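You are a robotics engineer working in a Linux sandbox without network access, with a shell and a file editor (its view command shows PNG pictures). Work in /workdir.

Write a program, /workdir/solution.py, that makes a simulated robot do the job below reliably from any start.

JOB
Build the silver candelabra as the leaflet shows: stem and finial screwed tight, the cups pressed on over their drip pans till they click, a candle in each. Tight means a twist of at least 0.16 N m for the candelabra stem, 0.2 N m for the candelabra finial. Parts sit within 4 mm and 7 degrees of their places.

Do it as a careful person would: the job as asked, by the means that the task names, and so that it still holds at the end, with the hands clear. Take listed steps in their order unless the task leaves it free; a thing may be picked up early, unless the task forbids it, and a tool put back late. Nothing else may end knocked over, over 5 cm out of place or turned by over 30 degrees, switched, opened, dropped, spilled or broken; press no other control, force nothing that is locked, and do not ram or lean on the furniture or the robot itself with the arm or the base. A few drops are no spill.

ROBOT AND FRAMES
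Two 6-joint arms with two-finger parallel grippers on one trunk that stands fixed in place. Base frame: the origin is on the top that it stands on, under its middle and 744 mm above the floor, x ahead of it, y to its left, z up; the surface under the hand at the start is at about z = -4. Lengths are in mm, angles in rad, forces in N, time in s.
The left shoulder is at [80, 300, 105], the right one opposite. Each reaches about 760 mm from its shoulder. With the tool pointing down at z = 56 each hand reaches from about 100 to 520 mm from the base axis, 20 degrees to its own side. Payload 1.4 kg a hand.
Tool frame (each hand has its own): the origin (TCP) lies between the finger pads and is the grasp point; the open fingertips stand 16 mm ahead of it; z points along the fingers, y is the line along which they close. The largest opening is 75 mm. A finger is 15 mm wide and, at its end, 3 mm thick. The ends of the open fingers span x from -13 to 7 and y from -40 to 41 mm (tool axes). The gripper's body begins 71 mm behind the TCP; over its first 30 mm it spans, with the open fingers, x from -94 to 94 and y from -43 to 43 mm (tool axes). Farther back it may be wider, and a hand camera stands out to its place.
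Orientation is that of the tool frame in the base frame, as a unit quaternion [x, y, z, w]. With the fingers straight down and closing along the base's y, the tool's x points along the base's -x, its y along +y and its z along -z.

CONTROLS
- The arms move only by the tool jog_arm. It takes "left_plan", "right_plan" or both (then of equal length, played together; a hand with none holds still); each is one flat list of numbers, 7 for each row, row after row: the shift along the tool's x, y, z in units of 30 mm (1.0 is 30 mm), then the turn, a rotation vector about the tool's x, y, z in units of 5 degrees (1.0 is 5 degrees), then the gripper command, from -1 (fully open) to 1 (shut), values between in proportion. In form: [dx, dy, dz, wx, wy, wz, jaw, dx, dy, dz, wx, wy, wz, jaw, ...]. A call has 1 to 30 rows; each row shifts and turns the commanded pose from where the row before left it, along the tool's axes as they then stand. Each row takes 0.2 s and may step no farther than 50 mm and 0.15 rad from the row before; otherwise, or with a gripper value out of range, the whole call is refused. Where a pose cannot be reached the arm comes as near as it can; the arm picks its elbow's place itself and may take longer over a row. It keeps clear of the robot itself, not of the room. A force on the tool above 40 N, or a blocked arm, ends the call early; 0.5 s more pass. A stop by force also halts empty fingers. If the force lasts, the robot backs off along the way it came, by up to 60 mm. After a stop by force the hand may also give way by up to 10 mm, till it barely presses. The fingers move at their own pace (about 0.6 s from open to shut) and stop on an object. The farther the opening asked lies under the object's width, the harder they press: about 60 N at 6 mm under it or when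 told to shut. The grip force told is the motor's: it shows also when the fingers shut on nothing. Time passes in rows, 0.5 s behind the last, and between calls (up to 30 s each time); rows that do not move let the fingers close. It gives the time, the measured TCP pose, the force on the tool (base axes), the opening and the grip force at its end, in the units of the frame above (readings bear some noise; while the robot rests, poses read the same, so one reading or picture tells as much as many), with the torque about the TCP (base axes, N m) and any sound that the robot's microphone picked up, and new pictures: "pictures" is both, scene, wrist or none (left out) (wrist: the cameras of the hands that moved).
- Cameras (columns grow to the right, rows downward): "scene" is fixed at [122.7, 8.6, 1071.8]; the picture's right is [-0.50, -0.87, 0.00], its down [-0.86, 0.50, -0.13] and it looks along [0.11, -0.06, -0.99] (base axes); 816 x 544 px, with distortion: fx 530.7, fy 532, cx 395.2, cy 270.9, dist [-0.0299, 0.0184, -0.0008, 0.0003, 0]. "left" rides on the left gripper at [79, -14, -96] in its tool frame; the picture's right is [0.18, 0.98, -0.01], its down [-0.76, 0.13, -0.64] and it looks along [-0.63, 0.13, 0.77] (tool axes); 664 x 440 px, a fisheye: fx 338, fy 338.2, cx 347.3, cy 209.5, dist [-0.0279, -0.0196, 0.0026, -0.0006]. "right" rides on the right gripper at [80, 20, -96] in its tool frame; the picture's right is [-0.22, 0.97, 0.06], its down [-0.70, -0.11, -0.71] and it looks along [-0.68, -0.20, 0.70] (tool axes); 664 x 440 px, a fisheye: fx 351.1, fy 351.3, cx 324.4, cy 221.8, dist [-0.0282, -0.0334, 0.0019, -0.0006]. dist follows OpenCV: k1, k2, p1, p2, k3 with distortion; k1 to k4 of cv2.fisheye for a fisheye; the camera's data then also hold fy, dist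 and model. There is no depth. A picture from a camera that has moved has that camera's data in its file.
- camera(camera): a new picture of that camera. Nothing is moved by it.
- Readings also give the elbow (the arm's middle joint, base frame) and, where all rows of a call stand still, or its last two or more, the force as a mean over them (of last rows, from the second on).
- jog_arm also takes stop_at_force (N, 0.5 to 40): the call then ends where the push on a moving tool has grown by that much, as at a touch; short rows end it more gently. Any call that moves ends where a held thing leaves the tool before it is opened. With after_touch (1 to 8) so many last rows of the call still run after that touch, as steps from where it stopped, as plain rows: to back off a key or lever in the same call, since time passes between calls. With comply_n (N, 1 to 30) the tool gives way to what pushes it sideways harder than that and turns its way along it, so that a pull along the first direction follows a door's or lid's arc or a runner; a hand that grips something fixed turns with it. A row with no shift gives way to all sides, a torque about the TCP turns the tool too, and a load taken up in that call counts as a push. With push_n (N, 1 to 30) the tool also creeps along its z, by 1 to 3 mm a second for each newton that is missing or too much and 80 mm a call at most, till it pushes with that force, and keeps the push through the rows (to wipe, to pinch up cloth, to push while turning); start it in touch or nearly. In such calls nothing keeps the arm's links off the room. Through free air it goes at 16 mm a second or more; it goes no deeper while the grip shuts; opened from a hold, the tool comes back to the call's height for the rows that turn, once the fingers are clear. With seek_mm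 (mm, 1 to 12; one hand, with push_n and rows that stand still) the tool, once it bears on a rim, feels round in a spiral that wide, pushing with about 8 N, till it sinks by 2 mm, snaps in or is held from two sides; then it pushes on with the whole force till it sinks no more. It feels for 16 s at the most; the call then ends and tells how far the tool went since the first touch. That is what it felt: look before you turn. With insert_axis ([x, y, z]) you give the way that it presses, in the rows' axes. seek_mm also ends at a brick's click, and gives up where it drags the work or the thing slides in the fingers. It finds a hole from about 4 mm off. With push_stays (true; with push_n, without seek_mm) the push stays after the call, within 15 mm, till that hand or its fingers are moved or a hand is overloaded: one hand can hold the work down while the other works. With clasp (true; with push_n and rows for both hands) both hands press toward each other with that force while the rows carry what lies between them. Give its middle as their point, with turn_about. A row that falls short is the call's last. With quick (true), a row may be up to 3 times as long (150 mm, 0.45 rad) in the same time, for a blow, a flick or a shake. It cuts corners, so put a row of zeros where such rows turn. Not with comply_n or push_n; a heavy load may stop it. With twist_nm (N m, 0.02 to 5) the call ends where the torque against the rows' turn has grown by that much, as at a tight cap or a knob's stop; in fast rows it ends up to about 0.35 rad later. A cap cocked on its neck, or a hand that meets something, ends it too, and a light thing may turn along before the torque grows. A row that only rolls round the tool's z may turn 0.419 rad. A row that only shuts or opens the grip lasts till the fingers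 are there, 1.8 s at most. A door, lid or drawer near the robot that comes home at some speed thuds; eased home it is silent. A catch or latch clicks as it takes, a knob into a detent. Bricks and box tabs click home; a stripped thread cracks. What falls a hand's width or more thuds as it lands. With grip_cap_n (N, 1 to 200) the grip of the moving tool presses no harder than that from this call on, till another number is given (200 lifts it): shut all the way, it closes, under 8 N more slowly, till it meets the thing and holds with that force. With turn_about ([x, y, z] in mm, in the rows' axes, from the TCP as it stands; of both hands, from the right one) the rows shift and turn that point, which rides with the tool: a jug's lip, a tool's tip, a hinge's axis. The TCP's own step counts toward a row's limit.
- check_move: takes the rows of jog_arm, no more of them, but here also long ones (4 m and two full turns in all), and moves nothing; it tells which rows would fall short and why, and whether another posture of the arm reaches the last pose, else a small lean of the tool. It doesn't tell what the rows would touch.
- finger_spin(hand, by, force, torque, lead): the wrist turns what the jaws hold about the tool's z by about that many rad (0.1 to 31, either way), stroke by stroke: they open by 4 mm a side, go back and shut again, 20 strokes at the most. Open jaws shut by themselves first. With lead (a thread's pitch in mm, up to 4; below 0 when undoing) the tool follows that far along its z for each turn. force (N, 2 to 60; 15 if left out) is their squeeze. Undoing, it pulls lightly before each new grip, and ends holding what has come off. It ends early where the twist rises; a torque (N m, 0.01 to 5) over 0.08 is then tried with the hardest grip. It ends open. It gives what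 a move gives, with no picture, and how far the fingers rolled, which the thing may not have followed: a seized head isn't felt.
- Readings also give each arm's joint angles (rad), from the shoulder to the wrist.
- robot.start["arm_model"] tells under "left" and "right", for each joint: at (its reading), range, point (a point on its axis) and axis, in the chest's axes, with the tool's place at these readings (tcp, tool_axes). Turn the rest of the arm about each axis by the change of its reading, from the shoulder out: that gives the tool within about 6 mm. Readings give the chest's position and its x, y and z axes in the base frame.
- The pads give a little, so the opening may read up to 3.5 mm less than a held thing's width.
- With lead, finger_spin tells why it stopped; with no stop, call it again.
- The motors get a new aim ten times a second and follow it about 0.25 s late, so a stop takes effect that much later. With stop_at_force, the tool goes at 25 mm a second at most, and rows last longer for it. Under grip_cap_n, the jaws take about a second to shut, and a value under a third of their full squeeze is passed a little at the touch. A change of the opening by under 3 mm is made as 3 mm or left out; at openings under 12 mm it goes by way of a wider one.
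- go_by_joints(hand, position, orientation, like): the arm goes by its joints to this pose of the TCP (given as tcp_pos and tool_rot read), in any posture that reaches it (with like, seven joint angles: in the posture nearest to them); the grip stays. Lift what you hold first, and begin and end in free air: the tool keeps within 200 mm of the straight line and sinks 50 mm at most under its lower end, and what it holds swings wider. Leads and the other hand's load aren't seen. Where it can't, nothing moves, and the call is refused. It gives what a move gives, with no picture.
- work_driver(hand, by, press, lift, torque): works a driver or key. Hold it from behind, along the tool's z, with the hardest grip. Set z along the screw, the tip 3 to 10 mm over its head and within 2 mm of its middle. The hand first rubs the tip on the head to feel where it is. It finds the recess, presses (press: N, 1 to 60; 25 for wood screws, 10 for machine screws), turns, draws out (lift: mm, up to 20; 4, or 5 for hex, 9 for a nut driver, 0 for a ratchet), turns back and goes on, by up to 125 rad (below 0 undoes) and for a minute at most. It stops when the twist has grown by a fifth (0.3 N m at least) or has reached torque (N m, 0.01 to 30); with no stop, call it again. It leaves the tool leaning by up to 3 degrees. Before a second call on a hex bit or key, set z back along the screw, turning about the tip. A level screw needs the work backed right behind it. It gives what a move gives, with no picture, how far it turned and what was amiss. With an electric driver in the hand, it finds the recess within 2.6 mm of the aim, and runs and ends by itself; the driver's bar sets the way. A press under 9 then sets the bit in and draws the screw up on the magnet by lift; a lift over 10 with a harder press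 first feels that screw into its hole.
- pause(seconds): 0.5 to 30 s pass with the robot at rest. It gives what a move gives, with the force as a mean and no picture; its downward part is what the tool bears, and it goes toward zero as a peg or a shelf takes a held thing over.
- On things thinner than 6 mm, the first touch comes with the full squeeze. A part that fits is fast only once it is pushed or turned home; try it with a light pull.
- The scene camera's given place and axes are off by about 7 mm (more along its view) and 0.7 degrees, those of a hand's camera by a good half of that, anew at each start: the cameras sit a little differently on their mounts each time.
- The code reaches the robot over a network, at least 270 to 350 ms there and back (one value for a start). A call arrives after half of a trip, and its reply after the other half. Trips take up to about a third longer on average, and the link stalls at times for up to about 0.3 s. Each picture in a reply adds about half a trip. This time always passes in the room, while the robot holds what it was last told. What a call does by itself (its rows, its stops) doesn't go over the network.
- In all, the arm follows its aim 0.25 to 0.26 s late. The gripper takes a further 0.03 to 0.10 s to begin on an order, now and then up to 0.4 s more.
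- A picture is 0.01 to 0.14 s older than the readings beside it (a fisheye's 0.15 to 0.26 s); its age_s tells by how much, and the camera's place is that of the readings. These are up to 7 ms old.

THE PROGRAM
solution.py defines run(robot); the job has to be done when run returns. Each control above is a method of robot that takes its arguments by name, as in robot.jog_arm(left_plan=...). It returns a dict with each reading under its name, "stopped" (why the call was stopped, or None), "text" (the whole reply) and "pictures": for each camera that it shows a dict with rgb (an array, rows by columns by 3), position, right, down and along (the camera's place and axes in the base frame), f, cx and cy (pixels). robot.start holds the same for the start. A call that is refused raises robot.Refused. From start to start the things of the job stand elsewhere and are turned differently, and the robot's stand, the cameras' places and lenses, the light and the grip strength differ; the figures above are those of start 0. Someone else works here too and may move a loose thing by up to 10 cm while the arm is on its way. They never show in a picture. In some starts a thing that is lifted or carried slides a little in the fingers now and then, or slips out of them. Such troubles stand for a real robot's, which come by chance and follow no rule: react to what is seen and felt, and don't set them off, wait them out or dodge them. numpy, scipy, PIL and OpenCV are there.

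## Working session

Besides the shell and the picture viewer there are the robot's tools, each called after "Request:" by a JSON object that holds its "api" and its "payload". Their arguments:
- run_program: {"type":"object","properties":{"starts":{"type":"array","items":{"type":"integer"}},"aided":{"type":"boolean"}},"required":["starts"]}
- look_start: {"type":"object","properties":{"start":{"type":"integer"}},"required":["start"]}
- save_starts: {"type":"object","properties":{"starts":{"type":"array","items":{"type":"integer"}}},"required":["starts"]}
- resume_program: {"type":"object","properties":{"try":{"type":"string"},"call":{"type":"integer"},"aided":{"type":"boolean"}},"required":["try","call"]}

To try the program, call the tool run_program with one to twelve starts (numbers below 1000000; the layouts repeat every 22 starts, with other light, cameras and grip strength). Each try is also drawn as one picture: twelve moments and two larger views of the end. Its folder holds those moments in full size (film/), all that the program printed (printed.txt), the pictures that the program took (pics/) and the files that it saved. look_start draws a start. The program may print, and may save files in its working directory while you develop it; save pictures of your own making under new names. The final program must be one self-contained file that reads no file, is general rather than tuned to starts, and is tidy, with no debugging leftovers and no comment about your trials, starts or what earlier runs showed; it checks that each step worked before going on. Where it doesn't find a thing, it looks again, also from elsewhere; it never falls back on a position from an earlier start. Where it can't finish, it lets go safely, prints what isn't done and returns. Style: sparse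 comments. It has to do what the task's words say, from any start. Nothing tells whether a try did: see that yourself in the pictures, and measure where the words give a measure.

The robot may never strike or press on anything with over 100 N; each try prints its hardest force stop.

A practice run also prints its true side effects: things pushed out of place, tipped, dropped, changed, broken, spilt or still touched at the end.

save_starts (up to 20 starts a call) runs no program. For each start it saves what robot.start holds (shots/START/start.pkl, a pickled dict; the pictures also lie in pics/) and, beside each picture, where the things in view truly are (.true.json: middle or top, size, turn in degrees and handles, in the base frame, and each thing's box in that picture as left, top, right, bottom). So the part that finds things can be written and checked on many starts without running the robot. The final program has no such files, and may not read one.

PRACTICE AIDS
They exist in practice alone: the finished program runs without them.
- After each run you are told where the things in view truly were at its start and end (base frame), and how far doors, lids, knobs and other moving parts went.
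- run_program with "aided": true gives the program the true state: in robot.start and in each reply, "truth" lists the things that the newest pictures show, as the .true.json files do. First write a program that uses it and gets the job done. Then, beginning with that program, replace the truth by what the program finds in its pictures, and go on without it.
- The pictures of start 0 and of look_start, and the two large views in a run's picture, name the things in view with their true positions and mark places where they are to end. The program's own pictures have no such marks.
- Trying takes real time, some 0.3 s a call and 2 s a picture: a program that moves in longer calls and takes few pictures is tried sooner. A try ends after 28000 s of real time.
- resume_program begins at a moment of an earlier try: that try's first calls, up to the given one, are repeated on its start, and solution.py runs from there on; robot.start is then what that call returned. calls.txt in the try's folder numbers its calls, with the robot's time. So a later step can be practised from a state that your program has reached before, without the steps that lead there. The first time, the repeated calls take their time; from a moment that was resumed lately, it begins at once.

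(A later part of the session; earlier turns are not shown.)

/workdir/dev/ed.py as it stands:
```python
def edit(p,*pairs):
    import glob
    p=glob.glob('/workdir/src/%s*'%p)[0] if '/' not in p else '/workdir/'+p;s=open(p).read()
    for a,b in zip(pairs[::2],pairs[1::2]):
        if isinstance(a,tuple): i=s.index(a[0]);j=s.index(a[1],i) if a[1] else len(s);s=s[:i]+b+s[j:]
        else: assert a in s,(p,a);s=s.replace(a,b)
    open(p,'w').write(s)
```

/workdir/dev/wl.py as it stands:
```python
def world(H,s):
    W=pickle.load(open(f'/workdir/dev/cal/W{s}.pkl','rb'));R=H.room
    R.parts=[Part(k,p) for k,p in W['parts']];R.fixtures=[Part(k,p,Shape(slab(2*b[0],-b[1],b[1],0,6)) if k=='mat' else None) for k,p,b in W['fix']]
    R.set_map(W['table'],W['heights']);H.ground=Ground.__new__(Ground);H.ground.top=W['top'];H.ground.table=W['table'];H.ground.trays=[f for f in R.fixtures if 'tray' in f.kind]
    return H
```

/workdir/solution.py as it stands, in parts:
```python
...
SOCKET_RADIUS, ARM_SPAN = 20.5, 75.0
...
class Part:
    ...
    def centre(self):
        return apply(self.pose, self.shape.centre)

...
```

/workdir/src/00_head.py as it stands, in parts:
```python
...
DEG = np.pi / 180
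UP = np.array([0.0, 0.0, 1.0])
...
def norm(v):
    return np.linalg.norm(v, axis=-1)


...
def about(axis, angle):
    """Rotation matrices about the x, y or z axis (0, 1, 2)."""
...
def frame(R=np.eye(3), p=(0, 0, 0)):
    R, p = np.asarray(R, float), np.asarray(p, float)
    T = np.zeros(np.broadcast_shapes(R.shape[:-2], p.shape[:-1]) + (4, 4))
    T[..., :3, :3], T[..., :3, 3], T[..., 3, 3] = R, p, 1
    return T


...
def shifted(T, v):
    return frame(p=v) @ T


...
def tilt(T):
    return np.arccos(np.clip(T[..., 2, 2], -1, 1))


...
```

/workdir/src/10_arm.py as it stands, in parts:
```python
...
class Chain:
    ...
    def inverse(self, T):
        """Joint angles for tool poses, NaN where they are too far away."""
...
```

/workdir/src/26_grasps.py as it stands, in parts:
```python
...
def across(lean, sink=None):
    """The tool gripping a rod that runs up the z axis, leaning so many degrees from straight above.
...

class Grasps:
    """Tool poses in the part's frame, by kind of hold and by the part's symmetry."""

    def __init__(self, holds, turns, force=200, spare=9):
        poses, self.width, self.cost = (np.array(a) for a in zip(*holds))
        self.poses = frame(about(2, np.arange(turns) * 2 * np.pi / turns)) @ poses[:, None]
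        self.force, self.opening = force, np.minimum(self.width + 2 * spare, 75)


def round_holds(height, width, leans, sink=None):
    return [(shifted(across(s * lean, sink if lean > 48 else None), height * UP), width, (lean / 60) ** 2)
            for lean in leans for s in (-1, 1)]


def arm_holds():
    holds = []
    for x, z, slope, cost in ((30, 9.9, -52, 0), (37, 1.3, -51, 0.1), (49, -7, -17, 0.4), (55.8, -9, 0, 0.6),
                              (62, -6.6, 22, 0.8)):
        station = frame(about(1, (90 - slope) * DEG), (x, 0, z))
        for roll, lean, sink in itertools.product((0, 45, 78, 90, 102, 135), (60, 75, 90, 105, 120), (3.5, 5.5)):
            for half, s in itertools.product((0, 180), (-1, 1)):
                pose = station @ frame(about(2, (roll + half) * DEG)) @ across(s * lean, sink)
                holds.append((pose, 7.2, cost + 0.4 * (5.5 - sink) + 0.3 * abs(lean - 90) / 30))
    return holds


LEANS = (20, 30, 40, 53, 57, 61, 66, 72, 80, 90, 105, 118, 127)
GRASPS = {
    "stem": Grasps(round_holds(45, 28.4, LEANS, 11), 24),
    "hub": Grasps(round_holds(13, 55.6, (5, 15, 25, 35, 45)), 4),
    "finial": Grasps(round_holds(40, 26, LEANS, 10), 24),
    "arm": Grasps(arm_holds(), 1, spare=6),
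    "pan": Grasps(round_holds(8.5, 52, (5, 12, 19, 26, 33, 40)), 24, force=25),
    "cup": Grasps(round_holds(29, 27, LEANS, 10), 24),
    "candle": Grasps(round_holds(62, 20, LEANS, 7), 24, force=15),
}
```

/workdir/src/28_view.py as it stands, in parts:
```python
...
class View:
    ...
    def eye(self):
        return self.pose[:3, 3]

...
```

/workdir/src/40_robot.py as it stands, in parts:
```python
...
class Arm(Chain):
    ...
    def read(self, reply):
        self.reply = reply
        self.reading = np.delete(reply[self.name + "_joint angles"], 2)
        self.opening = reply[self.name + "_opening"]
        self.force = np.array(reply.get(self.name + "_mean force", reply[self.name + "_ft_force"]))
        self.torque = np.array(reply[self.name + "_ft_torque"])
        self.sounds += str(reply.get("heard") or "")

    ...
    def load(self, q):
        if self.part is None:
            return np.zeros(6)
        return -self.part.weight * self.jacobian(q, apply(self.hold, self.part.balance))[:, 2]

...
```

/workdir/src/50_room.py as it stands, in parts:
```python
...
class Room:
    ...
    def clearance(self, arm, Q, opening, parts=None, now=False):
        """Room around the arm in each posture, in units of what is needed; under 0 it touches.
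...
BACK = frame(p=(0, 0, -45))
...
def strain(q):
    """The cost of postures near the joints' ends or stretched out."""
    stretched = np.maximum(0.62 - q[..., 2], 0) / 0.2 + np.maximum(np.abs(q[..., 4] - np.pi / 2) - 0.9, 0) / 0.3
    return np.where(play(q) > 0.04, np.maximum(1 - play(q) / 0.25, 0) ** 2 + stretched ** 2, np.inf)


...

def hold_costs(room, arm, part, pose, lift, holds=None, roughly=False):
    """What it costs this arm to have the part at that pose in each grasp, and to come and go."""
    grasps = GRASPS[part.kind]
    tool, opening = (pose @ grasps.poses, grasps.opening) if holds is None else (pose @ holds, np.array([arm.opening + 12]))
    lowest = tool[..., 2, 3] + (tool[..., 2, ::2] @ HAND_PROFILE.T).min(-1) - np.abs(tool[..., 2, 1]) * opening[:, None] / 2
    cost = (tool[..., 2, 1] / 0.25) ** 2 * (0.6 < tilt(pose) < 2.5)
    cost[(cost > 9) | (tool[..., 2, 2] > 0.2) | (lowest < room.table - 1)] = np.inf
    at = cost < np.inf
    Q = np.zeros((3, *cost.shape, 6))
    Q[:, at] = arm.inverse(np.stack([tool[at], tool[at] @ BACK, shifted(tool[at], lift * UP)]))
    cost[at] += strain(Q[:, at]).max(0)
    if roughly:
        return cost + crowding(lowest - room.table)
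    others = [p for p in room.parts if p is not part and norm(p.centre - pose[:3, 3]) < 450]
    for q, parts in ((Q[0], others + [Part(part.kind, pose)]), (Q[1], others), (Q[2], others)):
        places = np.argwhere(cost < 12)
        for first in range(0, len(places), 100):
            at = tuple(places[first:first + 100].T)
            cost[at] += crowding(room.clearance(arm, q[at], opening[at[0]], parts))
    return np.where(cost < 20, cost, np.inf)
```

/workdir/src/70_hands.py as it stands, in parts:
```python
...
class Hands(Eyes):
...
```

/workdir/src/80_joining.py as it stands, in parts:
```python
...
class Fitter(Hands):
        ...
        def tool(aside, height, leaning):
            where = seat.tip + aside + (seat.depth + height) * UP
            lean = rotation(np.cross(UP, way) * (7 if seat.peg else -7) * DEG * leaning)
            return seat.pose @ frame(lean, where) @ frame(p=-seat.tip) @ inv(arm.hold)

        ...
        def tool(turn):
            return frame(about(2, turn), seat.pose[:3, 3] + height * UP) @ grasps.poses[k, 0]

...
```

View /tmp/m.png

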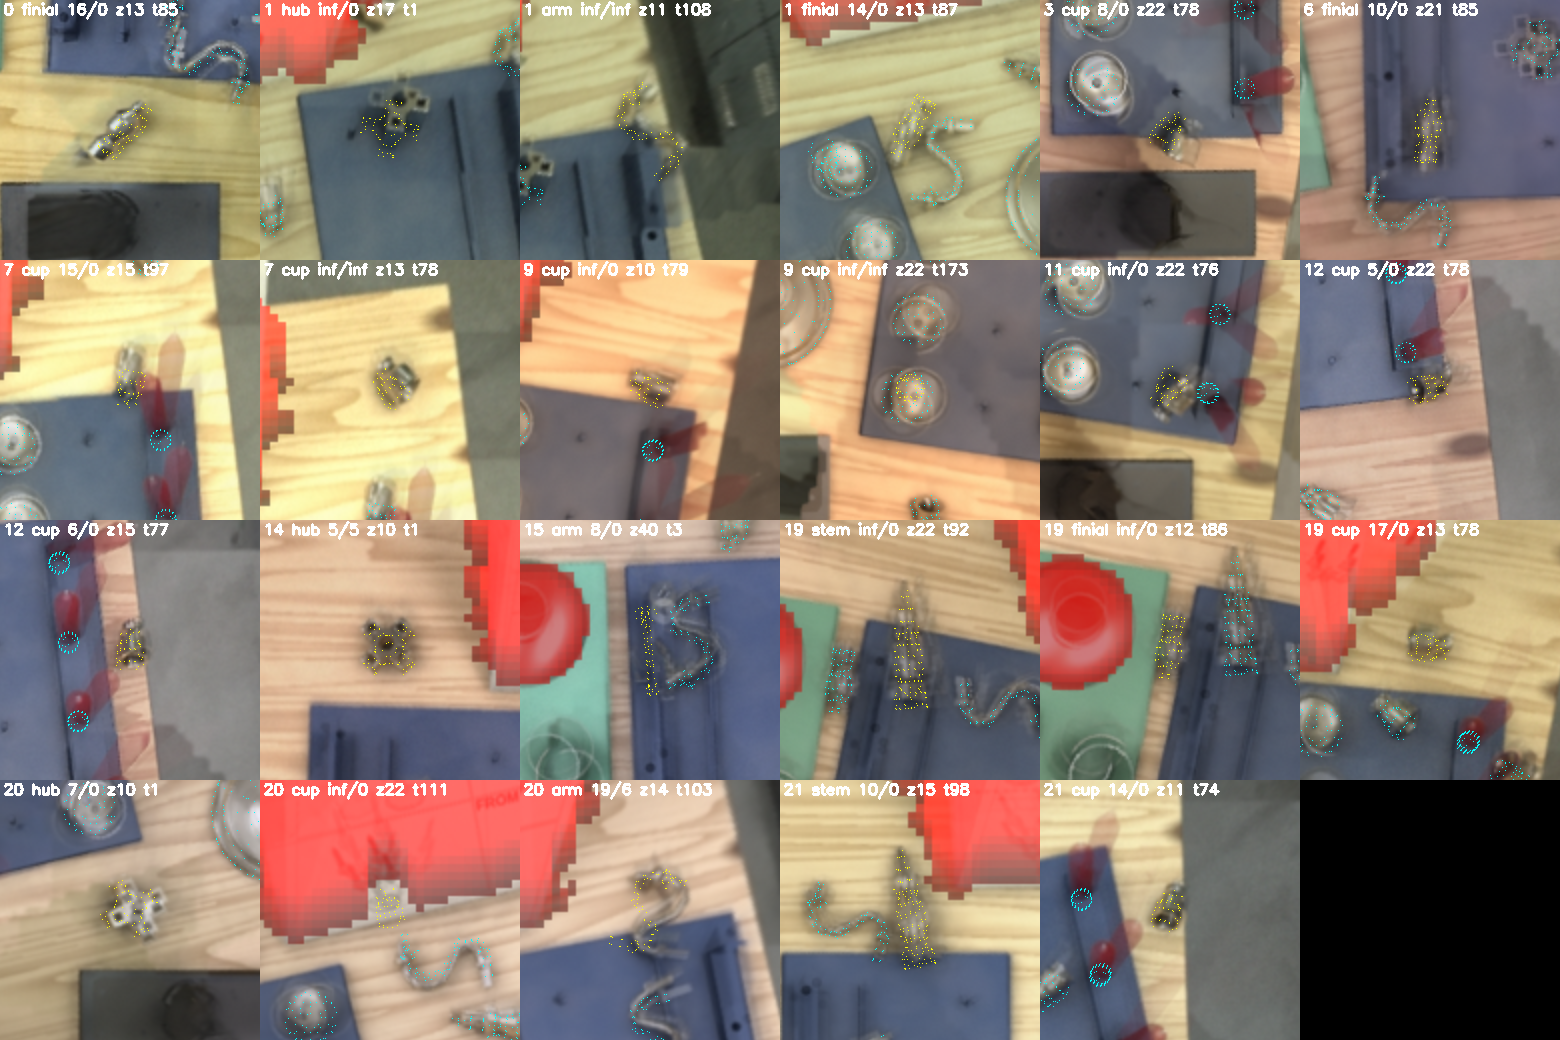

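```bash
cd /workdir && export OMP_NUM_THREADS=1 && python3 - <<'E'
exec(open('/workdir/dev/ed.py').read())
edit('26',("class Grasps:",None),'''class Grasps:
    """Tool poses in the part's frame, by kind of hold and by the part's symmetry.

    Makeshift holds serve only to get a part out of a tight spot."""

    def __init__(self, holds, makeshift, turns, force=200, spare=9):
        poses, self.width, self.cost = (np.array(a) for a in zip(*holds, *makeshift))
        self.poses = frame(about(2, np.arange(turns) * 2 * np.pi / turns)) @ poses[:, None]
        self.proper, self.force = np.arange(len(poses)) < len(holds), force
        self.opening = np.minimum(self.width + 2 * np.where(self.proper, spare, 5), 75)


def round_holds(height, width, leans, sink=None):
    return [(shifted(across(s * lean, sink if lean > 48 else None), height * UP), width, (lean / 60) ** 2)
            for lean in leans for s in (-1, 1)]


def pinches(*spots, sinks=(3.5, 7)):
    """Holds by the fingertips from all round. A spot is a middle, the turn of the closing line, a width and a cost."""
    return [(frame(R @ about(1, spin * DEG), middle) @ frame(p=(0, 0, sink - 16)), width, cost + 3 / sink)
            for middle, R, width, cost in spots for spin in range(0, 360, 9) for sink in sinks]


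def waists(*spots):
    return pinches(*[(height * UP, np.eye(3), width, cost) for height, width, cost in spots])


def arm_holds():
    holds = []
    for x, z, slope, cost in ((30, 9.9, -52, 0), (37, 1.3, -51, 0.1), (49, -7, -17, 0.4), (55.8, -9, 0, 0.6),
                              (62, -6.6, 22, 0.8)):
        station = frame(about(1, (90 - slope) * DEG), (x, 0, z))
        for roll, lean, sink in itertools.product((0, 45, 78, 90, 102, 135), (60, 75, 90, 105, 120), (3.5, 5.5)):
            for half, s in itertools.product((0, 180), (-1, 1)):
                pose = station @ frame(about(2, (roll + half) * DEG)) @ across(s * lean, sink)
                holds.append((pose, 7.2, cost + 0.4 * (5.5 - sink) + 0.3 * abs(lean - 90) / 30))
    return holds


def arm_pinches():
    return pinches(*[((x, 0, z), about(1, slope * DEG) @ about(2, roll * DEG), width, 1)
                     for x, z, slope, width in ((14, 22.3, 100, 7.2), (34, 5, 141, 7.2), (56, -9, 90, 7.2),
                                                (ARM_SPAN, 9, 0, 7.2), (ARM_SPAN, 33, 0, 7.2))
                     for roll in range(40, 141, 20)], ((0, 0, -11), about(2, np.pi / 2), 7, 1), sinks=(3,))


LEANS = (20, 30, 40, 53, 57, 61, 66, 72, 80, 90)
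GRASPS = {
    "stem": Grasps(round_holds(45, 28.4, LEANS, 11), waists((39, 28.4, 0.3), (51, 28.4, 0.3), (7, 32, 3)), 24),
    "hub": Grasps(round_holds(13, 55.6, (5, 15, 25, 35, 45)),
                  waists((14, 55.6, 0)) + pinches(((21, 0, 13), np.eye(3), 14.8, 1)), 4),
    "finial": Grasps(round_holds(40, 26, LEANS, 10), waists((39, 26, 0), (7, 22, 1.5)), 24),
    "arm": Grasps(arm_holds(), arm_pinches(), 1, spare=6),
    "pan": Grasps(round_holds(8.5, 52, (5, 12, 19, 26, 33, 40)), waists((8.5, 52, 0)), 24, force=25),
    "cup": Grasps(round_holds(29, 27, LEANS, 10), waists((26, 27, 0)) + pinches((19 * UP, about(0, np.pi / 2), 38, 1))[:2], 24),
    "candle": Grasps(round_holds(62, 20, LEANS, 7), waists((30, 20, 0.3), (55, 20, 0), (76, 20, 0.3)), 24, force=15),
}
''')
edit('50',"lift, holds=None, roughly=False):","lift, wanted=True, holds=None, roughly=False):",
"    cost = (tool[..., 2, 1] / 0.25) ** 2 * (0.6 < tilt(pose) < 2.5)\n    cost[(cost > 9) |","    cost = (tool[..., 2, 1] / 0.4) ** 2 * (0.6 < tilt(pose) < 2.5)\n    cost[~np.reshape(wanted, (-1, 1)) |")
E
cat > dev/t12.py <<'E'
exec(open('/workdir/dev/lib.py').read());exec(open('/workdir/dev/wl.py').read())
class Rb: start=pickle.load(open('/workdir/shots/0/start.pkl','rb'))
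for s in map(int,sys.argv[1:]):
    H=world(Hands(Rb()),s);R=H.room;all_=R.parts
    for p in R.parts[1:]:
        G=GRASPS[p.kind];R.parts=all_;lift=10 if .6<tilt(p.pose) or p.kind=='hub' else 40
        c=min(hold_costs(R,a,p,p.pose,lift,G.proper).min() for a in H.arms)
        if c>3:
            o=[];t=time.time()
            for R.parts in (all_,[all_[0],p]):
                C=np.array([hold_costs(R,a,p,p.pose,lift)+(G.cost*~G.proper)[:,None] for a in H.arms]);a,k,j=np.unravel_index(C.argmin(),C.shape);T=p.pose@G.poses[k,j];A=H.arms[a];q=A.inverse(T)
                o.append('%.1f %s w%.0f tilt%.0f roll%.0f str%.1f cl%.1f'%(C.min(),A.name[0],G.width[k],180-tilt(T)/DEG,np.arcsin(T[2,1])/DEG,strain(q),R.clearance(A,q[None],G.opening[k])[0]) if C.min()<99 else 'inf')
            print(s,'%s(%d,%d) r%.0f %.1f'%(p.kind,*p.centre[:2],min(norm((p.centre-a.base)[:2]) for a in H.arms),c),*o,'%.1fs'%(time.time()-t),sep=' | ',flush=True)
E
python3 dev/t12.py $(seq 0 10) > /tmp/a.txt & python3 dev/t12.py $(seq 11 21) >/tmp/b.txt; wait; cat /tmp/a.txt /tmp/b.txt
```

```text
0 | finial(157,281) r99 13.8 | 2.4 r w26 tilt41 roll-14 str0.0 cl0.6 | 1.6 r w26 tilt32 roll-1 str0.5 cl0.9 | 0.1s
1 | hub(610,-615) r635 inf | 0.9 r w56 tilt45 roll-1 str0.0 cl2.0 | 0.9 r w56 tilt45 roll-1 str0.0 cl2.0 | 0.0s
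1 | arm(675,-751) r763 inf | inf | inf | 0.0s
1 | finial(493,-240) r437 13.5 | 1.4 r w26 tilt21 roll-15 str0.0 cl2.1 | 0.0 r w26 tilt34 roll0 str0.0 cl2.5 | 0.0s
3 | stem(600,310) r541 inf | 0.7 l w28 tilt27 roll-3 str0.0 cl2.7 | 0.7 l w28 tilt27 roll-3 str0.0 cl2.7 | 0.1s
3 | cup(144,-316) r86 8.5 | 2.6 r w27 tilt28 roll-18 str0.0 cl1.4 | 1.8 r w27 tilt28 roll-18 str0.0 cl2.0 | 0.2s
6 | finial(219,51) r295 11.0 | 4.7 l w26 tilt14 roll-14 str0.0 cl0.1 | 4.7 l w26 tilt14 roll-14 str0.0 cl0.1 | 0.2s
6 | cup(519,-505) r503 15.5 | 0.5 r w27 tilt39 roll1 str0.0 cl2.0 | 0.4 r w27 tilt39 roll1 str0.0 cl2.8 | 0.1s
7 | cup(575,-501) r554 inf | 1.9 r w27 tilt24 roll-13 str0.1 cl2.3 | 0.4 r w27 tilt29 roll2 str0.0 cl2.4 | 0.0s
7 | cup(709,-511) r683 inf | inf | inf | 0.0s
9 | stem(531,-23) r547 inf | 0.7 r w28 tilt34 roll3 str0.0 cl2.5 | 0.7 r w28 tilt34 roll3 str0.0 cl2.5 | 0.3s
9 | cup(400,-668) r502 inf | 17.6 r w27 tilt11 roll-0 str0.0 cl-1.2 | 17.6 r w27 tilt11 roll-0 str0.0 cl-1.2 | 0.0s
9 | cup(133,-488) r203 inf | 3.7 r w27 tilt3 roll3 str0.0 cl0.4 | 0.9 r w27 tilt2 roll1 str0.0 cl2.1 | 0.1s
11 | cup(169,-382) r137 inf | 8.5 r w27 tilt27 roll-26 str0.0 cl-0.0 | 2.1 r w27 tilt26 roll-26 str0.0 cl2.1 | 0.1s
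12 | cup(476,-633) r534 5.0 | 2.7 r w27 tilt23 roll1 str0.0 cl0.4 | 0.6 r w27 tilt32 roll1 str0.0 cl1.8 | 0.0s
14 | hub(588,386) r536 4.8 | 0.5 l w56 tilt26 roll-0 str0.0 cl2.1 | 0.5 l w56 tilt26 roll-0 str0.0 cl2.1 | 0.0s
15 | arm(442,205) r394 8.2 | 2.0 l w7 tilt25 roll1 str0.0 cl2.4 | 2.0 l w7 tilt25 roll1 str0.0 cl2.4 | 0.2s
16 | cup(327,-679) r464 inf | 0.5 r w27 tilt13 roll-0 str0.0 cl2.1 | 0.4 r w27 tilt31 roll-0 str0.0 cl2.9 | 0.0s
19 | stem(530,77) r520 inf | 13.6 r w28 tilt82 roll-76 str2.4 cl-3.6 | 13.6 r w28 tilt82 roll-76 str2.4 cl-3.6 | 0.2s
19 | finial(496,146) r462 inf | 2.4 l w26 tilt5 roll-1 str0.0 cl0.6 | 2.4 l w26 tilt5 roll-1 str0.0 cl0.6 | 0.0s
19 | cup(479,-561) r494 16.3 | 2.2 r w27 tilt19 roll19 str0.0 cl1.6 | 1.5 r w27 tilt19 roll19 str0.0 cl2.6 | 0.0s
20 | cup(595,-220) r541 inf | 16.6 r w38 tilt35 roll-21 str0.0 cl-0.9 | 16.6 r w38 tilt35 roll-21 str0.0 cl-0.9 | 0.0s
20 | arm(675,-641) r703 16.0 | 16.0 r w7 tilt54 roll-36 str0.0 cl-0.9 | 11.4 r w7 tilt44 roll36 str0.4 cl-0.3 | 0.0s
21 | stem(495,6) r525 inf | 1.0 r w28 tilt37 roll-1 str0.0 cl1.6 | 0.7 l w28 tilt37 roll-1 str0.0 cl2.4 | 0.2s
21 | cup(397,-541) r415 11.8 | 0.6 r w27 tilt41 roll2 str0.0 cl1.9 | 0.4 r w27 tilt41 roll2 str0.0 cl2.8 | 0.1s
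21 | cup(482,-662) r556 12.9 | 6.6 r w27 tilt24 roll-14 str0.0 cl0.0 | 0.5 r w27 tilt29 roll1 str0.0 cl2.1 | 0.0s
```

```bash
cd /workdir && export OMP_NUM_THREADS=1 && python3 - <<'E'
exec(open('/workdir/dev/ed.py').read())
edit('26',("def arm_pinches","LEANS ="),'''def arm_pinches():
    stations = ((0, -11, 0), (14, 22.3, 100), (34, 5, 141), (56, -9, 90), (ARM_SPAN, 9, 0), (ARM_SPAN, 33, 0))
    return pinches(*[((x, 0, z), about(1, slope * DEG) @ about(2, s * roll * DEG), 7.2, 1) for x, z, slope in stations
                     for roll in (45, 65, 90, 115, 135) for s in (-1, 1)], sinks=(3,))


def end_to_end(length):
    return [(frame(about(0, s * np.pi / 2), length / 2 * UP) @ frame(p=-7 * UP), length, 2) for s in (-1, 1)]


''',"pinches((19 * UP, about(0, np.pi / 2), 38, 1))[:2]","end_to_end(38)")
E
cat >> dev/wl.py <<'E'
def why(R,A,p,pose,lift,n=5):
    G=GRASPS[p.kind];C=hold_costs(R,A,p,pose,lift,roughly=True)+(G.cost*~G.proper)[:,None]
    for f in np.argsort(C.ravel())[:n]:
        k,j=np.unravel_index(f,C.shape);T=pose@G.poses[k,j];o=[]
        if C[k,j]>99: break
        for U in (T,T@BACK,shifted(T,lift*UP)):
            q=A.inverse(U)[None];fx,gap=R.fixtures,R.gap;R.fixtures=[];R.gap=gap*0+999;c={'self':R.clearance(A,q,G.opening[k],[])[0]}
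            for x in R.parts+fx: c[x.kind]=min(c.get(x.kind,9),R.clearance(A,q,G.opening[k],[x])[0]+1e-3)
            R.gap=gap;c['map']=R.clearance(A,q,G.opening[k],[])[0]+1e-3;R.fixtures=fx;w=min(c,key=c.get);o.append('%s %.1f'%(w,c[w]))
        print(A.name[0],k,'%.1f tilt%.0f roll%.0f'%(C[k,j],180-tilt(T)/DEG,np.arcsin(T[2,1])/DEG),o)
E
cat > /tmp/d.py <<'E'
exec(open('/workdir/dev/lib.py').read());exec(open('/workdir/dev/wl.py').read())
class Rb: start=pickle.load(open('/workdir/shots/0/start.pkl','rb'))
for s,xy in ((19,(530,77)),(9,(400,-668)),(20,(675,-641)),(6,(219,51)),(7,(709,-511))):
    H=world(Hands(Rb()),s);R=H.room;p=min(R.parts,key=lambda p:norm(p.centre[:2]-xy));print(s,p.kind,p.pose[:3,2])
    for A in H.arms: why(R,A,p,p.pose,10,3)
E
python3 /tmp/d.py;python3 dev/t12.py 1 7 9 20
```

```text
19 stem [ 1.    0.06 -0.04]
l 29 0.7 tilt52 roll-1 ['arm tray -4.9', 'arm tray 4.1', 'arm tray -3.6']
l 35 0.7 tilt25 roll-1 ['arm tray -4.7', 'foot 9.0', 'arm tray -2.8']
l 33 0.7 tilt34 roll-1 ['arm tray -4.8', 'foot 9.0', 'arm tray -3.0']
r 29 0.7 tilt52 roll-1 ['arm tray -4.9', 'arm tray 2.4', 'arm tray -3.6']
r 31 0.7 tilt43 roll-1 ['arm tray -4.8', 'arm tray 7.0', 'arm tray -3.3']
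r 109 0.7 tilt52 roll-1 ['arm tray -3.4', 'arm tray 2.3', 'arm tray -0.8']
9 cup [-0.43 -0.88  0.19]
r 83 0.4 tilt20 roll-0 ['pan tray -3.2', 'map 2.8', 'pan tray 3.0']
r 81 0.5 tilt11 roll-0 ['pan tray -3.1', 'map 5.5', 'cup 3.4']
r 85 0.6 tilt29 roll-0 ['pan tray -3.3', 'map -0.2', 'map 1.4']
20 arm [-0.25 -0.94 -0.22]
r 318 2.2 tilt53 roll-36 ['arm -2.4', 'arm 2.3', 'arm -1.4']
r 314 2.2 tilt53 roll-36 ['arm -2.4', 'arm 2.7', 'arm -1.3']
r 74 2.2 tilt54 roll-36 ['arm tray -0.9', 'arm tray 2.9', 'arm -0.3']
6 finial [ 0.99 -0.08  0.09]
l 16 0.0 tilt5 roll1 ['arm tray -0.9', 'foot 9.0', 'arm tray 0.4']
l 18 0.0 tilt5 roll1 ['arm tray -0.9', 'foot 9.0', 'arm tray 0.2']
l 14 0.0 tilt13 roll1 ['arm tray -0.8', 'foot 9.0', 'arm tray 0.8']
r 18 0.0 tilt5 roll1 ['arm tray -0.9', 'foot 9.0', 'arm tray 0.2']
r 16 0.0 tilt5 roll1 ['arm tray -0.9', 'foot 9.0', 'arm tray 0.4']
r 19 0.0 tilt5 roll-1 ['arm tray -1.1', 'mast 7.6', 'arm tray 0.1']
7 cup [-0.76 -0.61  0.22]
r 44 13.7 tilt43 roll43 ['self -2.1', 'map -2.0', 'map -2.0']
1 | hub(610,-615) r635 inf | 0.9 r w56 tilt45 roll-1 str0.0 cl2.0 | 0.9 r w56 tilt45 roll-1 str0.0 cl2.0 | 0.0s
1 | arm(675,-751) r763 inf | inf | inf | 0.0s
1 | finial(493,-240) r437 13.5 | 1.4 r w26 tilt21 roll-15 str0.0 cl2.1 | 0.0 r w26 tilt34 roll0 str0.0 cl2.5 | 0.0s
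7 | cup(575,-501) r554 inf | 1.9 r w27 tilt24 roll-13 str0.1 cl2.3 | 0.4 r w27 tilt29 roll2 str0.0 cl2.4 | 0.0s
7 | cup(709,-511) r683 inf | inf | inf | 0.0s
9 | stem(531,-23) r547 inf | 0.7 r w28 tilt34 roll3 str0.0 cl2.5 | 0.7 r w28 tilt34 roll3 str0.0 cl2.5 | 0.3s
9 | cup(400,-668) r502 inf | 17.6 r w27 tilt11 roll-0 str0.0 cl-1.2 | 17.6 r w27 tilt11 roll-0 str0.0 cl-1.2 | 0.0s
9 | cup(133,-488) r203 inf | 3.7 r w27 tilt3 roll3 str0.0 cl0.4 | 0.9 r w27 tilt2 roll1 str0.0 cl2.1 | 0.1s
20 | cup(595,-220) r541 inf | inf | inf | 0.0s
20 | arm(675,-641) r703 16.0 | 6.2 r w7 tilt44 roll44 str0.0 cl0.6 | 6.2 r w7 tilt44 roll44 str0.0 cl0.6 | 0.0s
```

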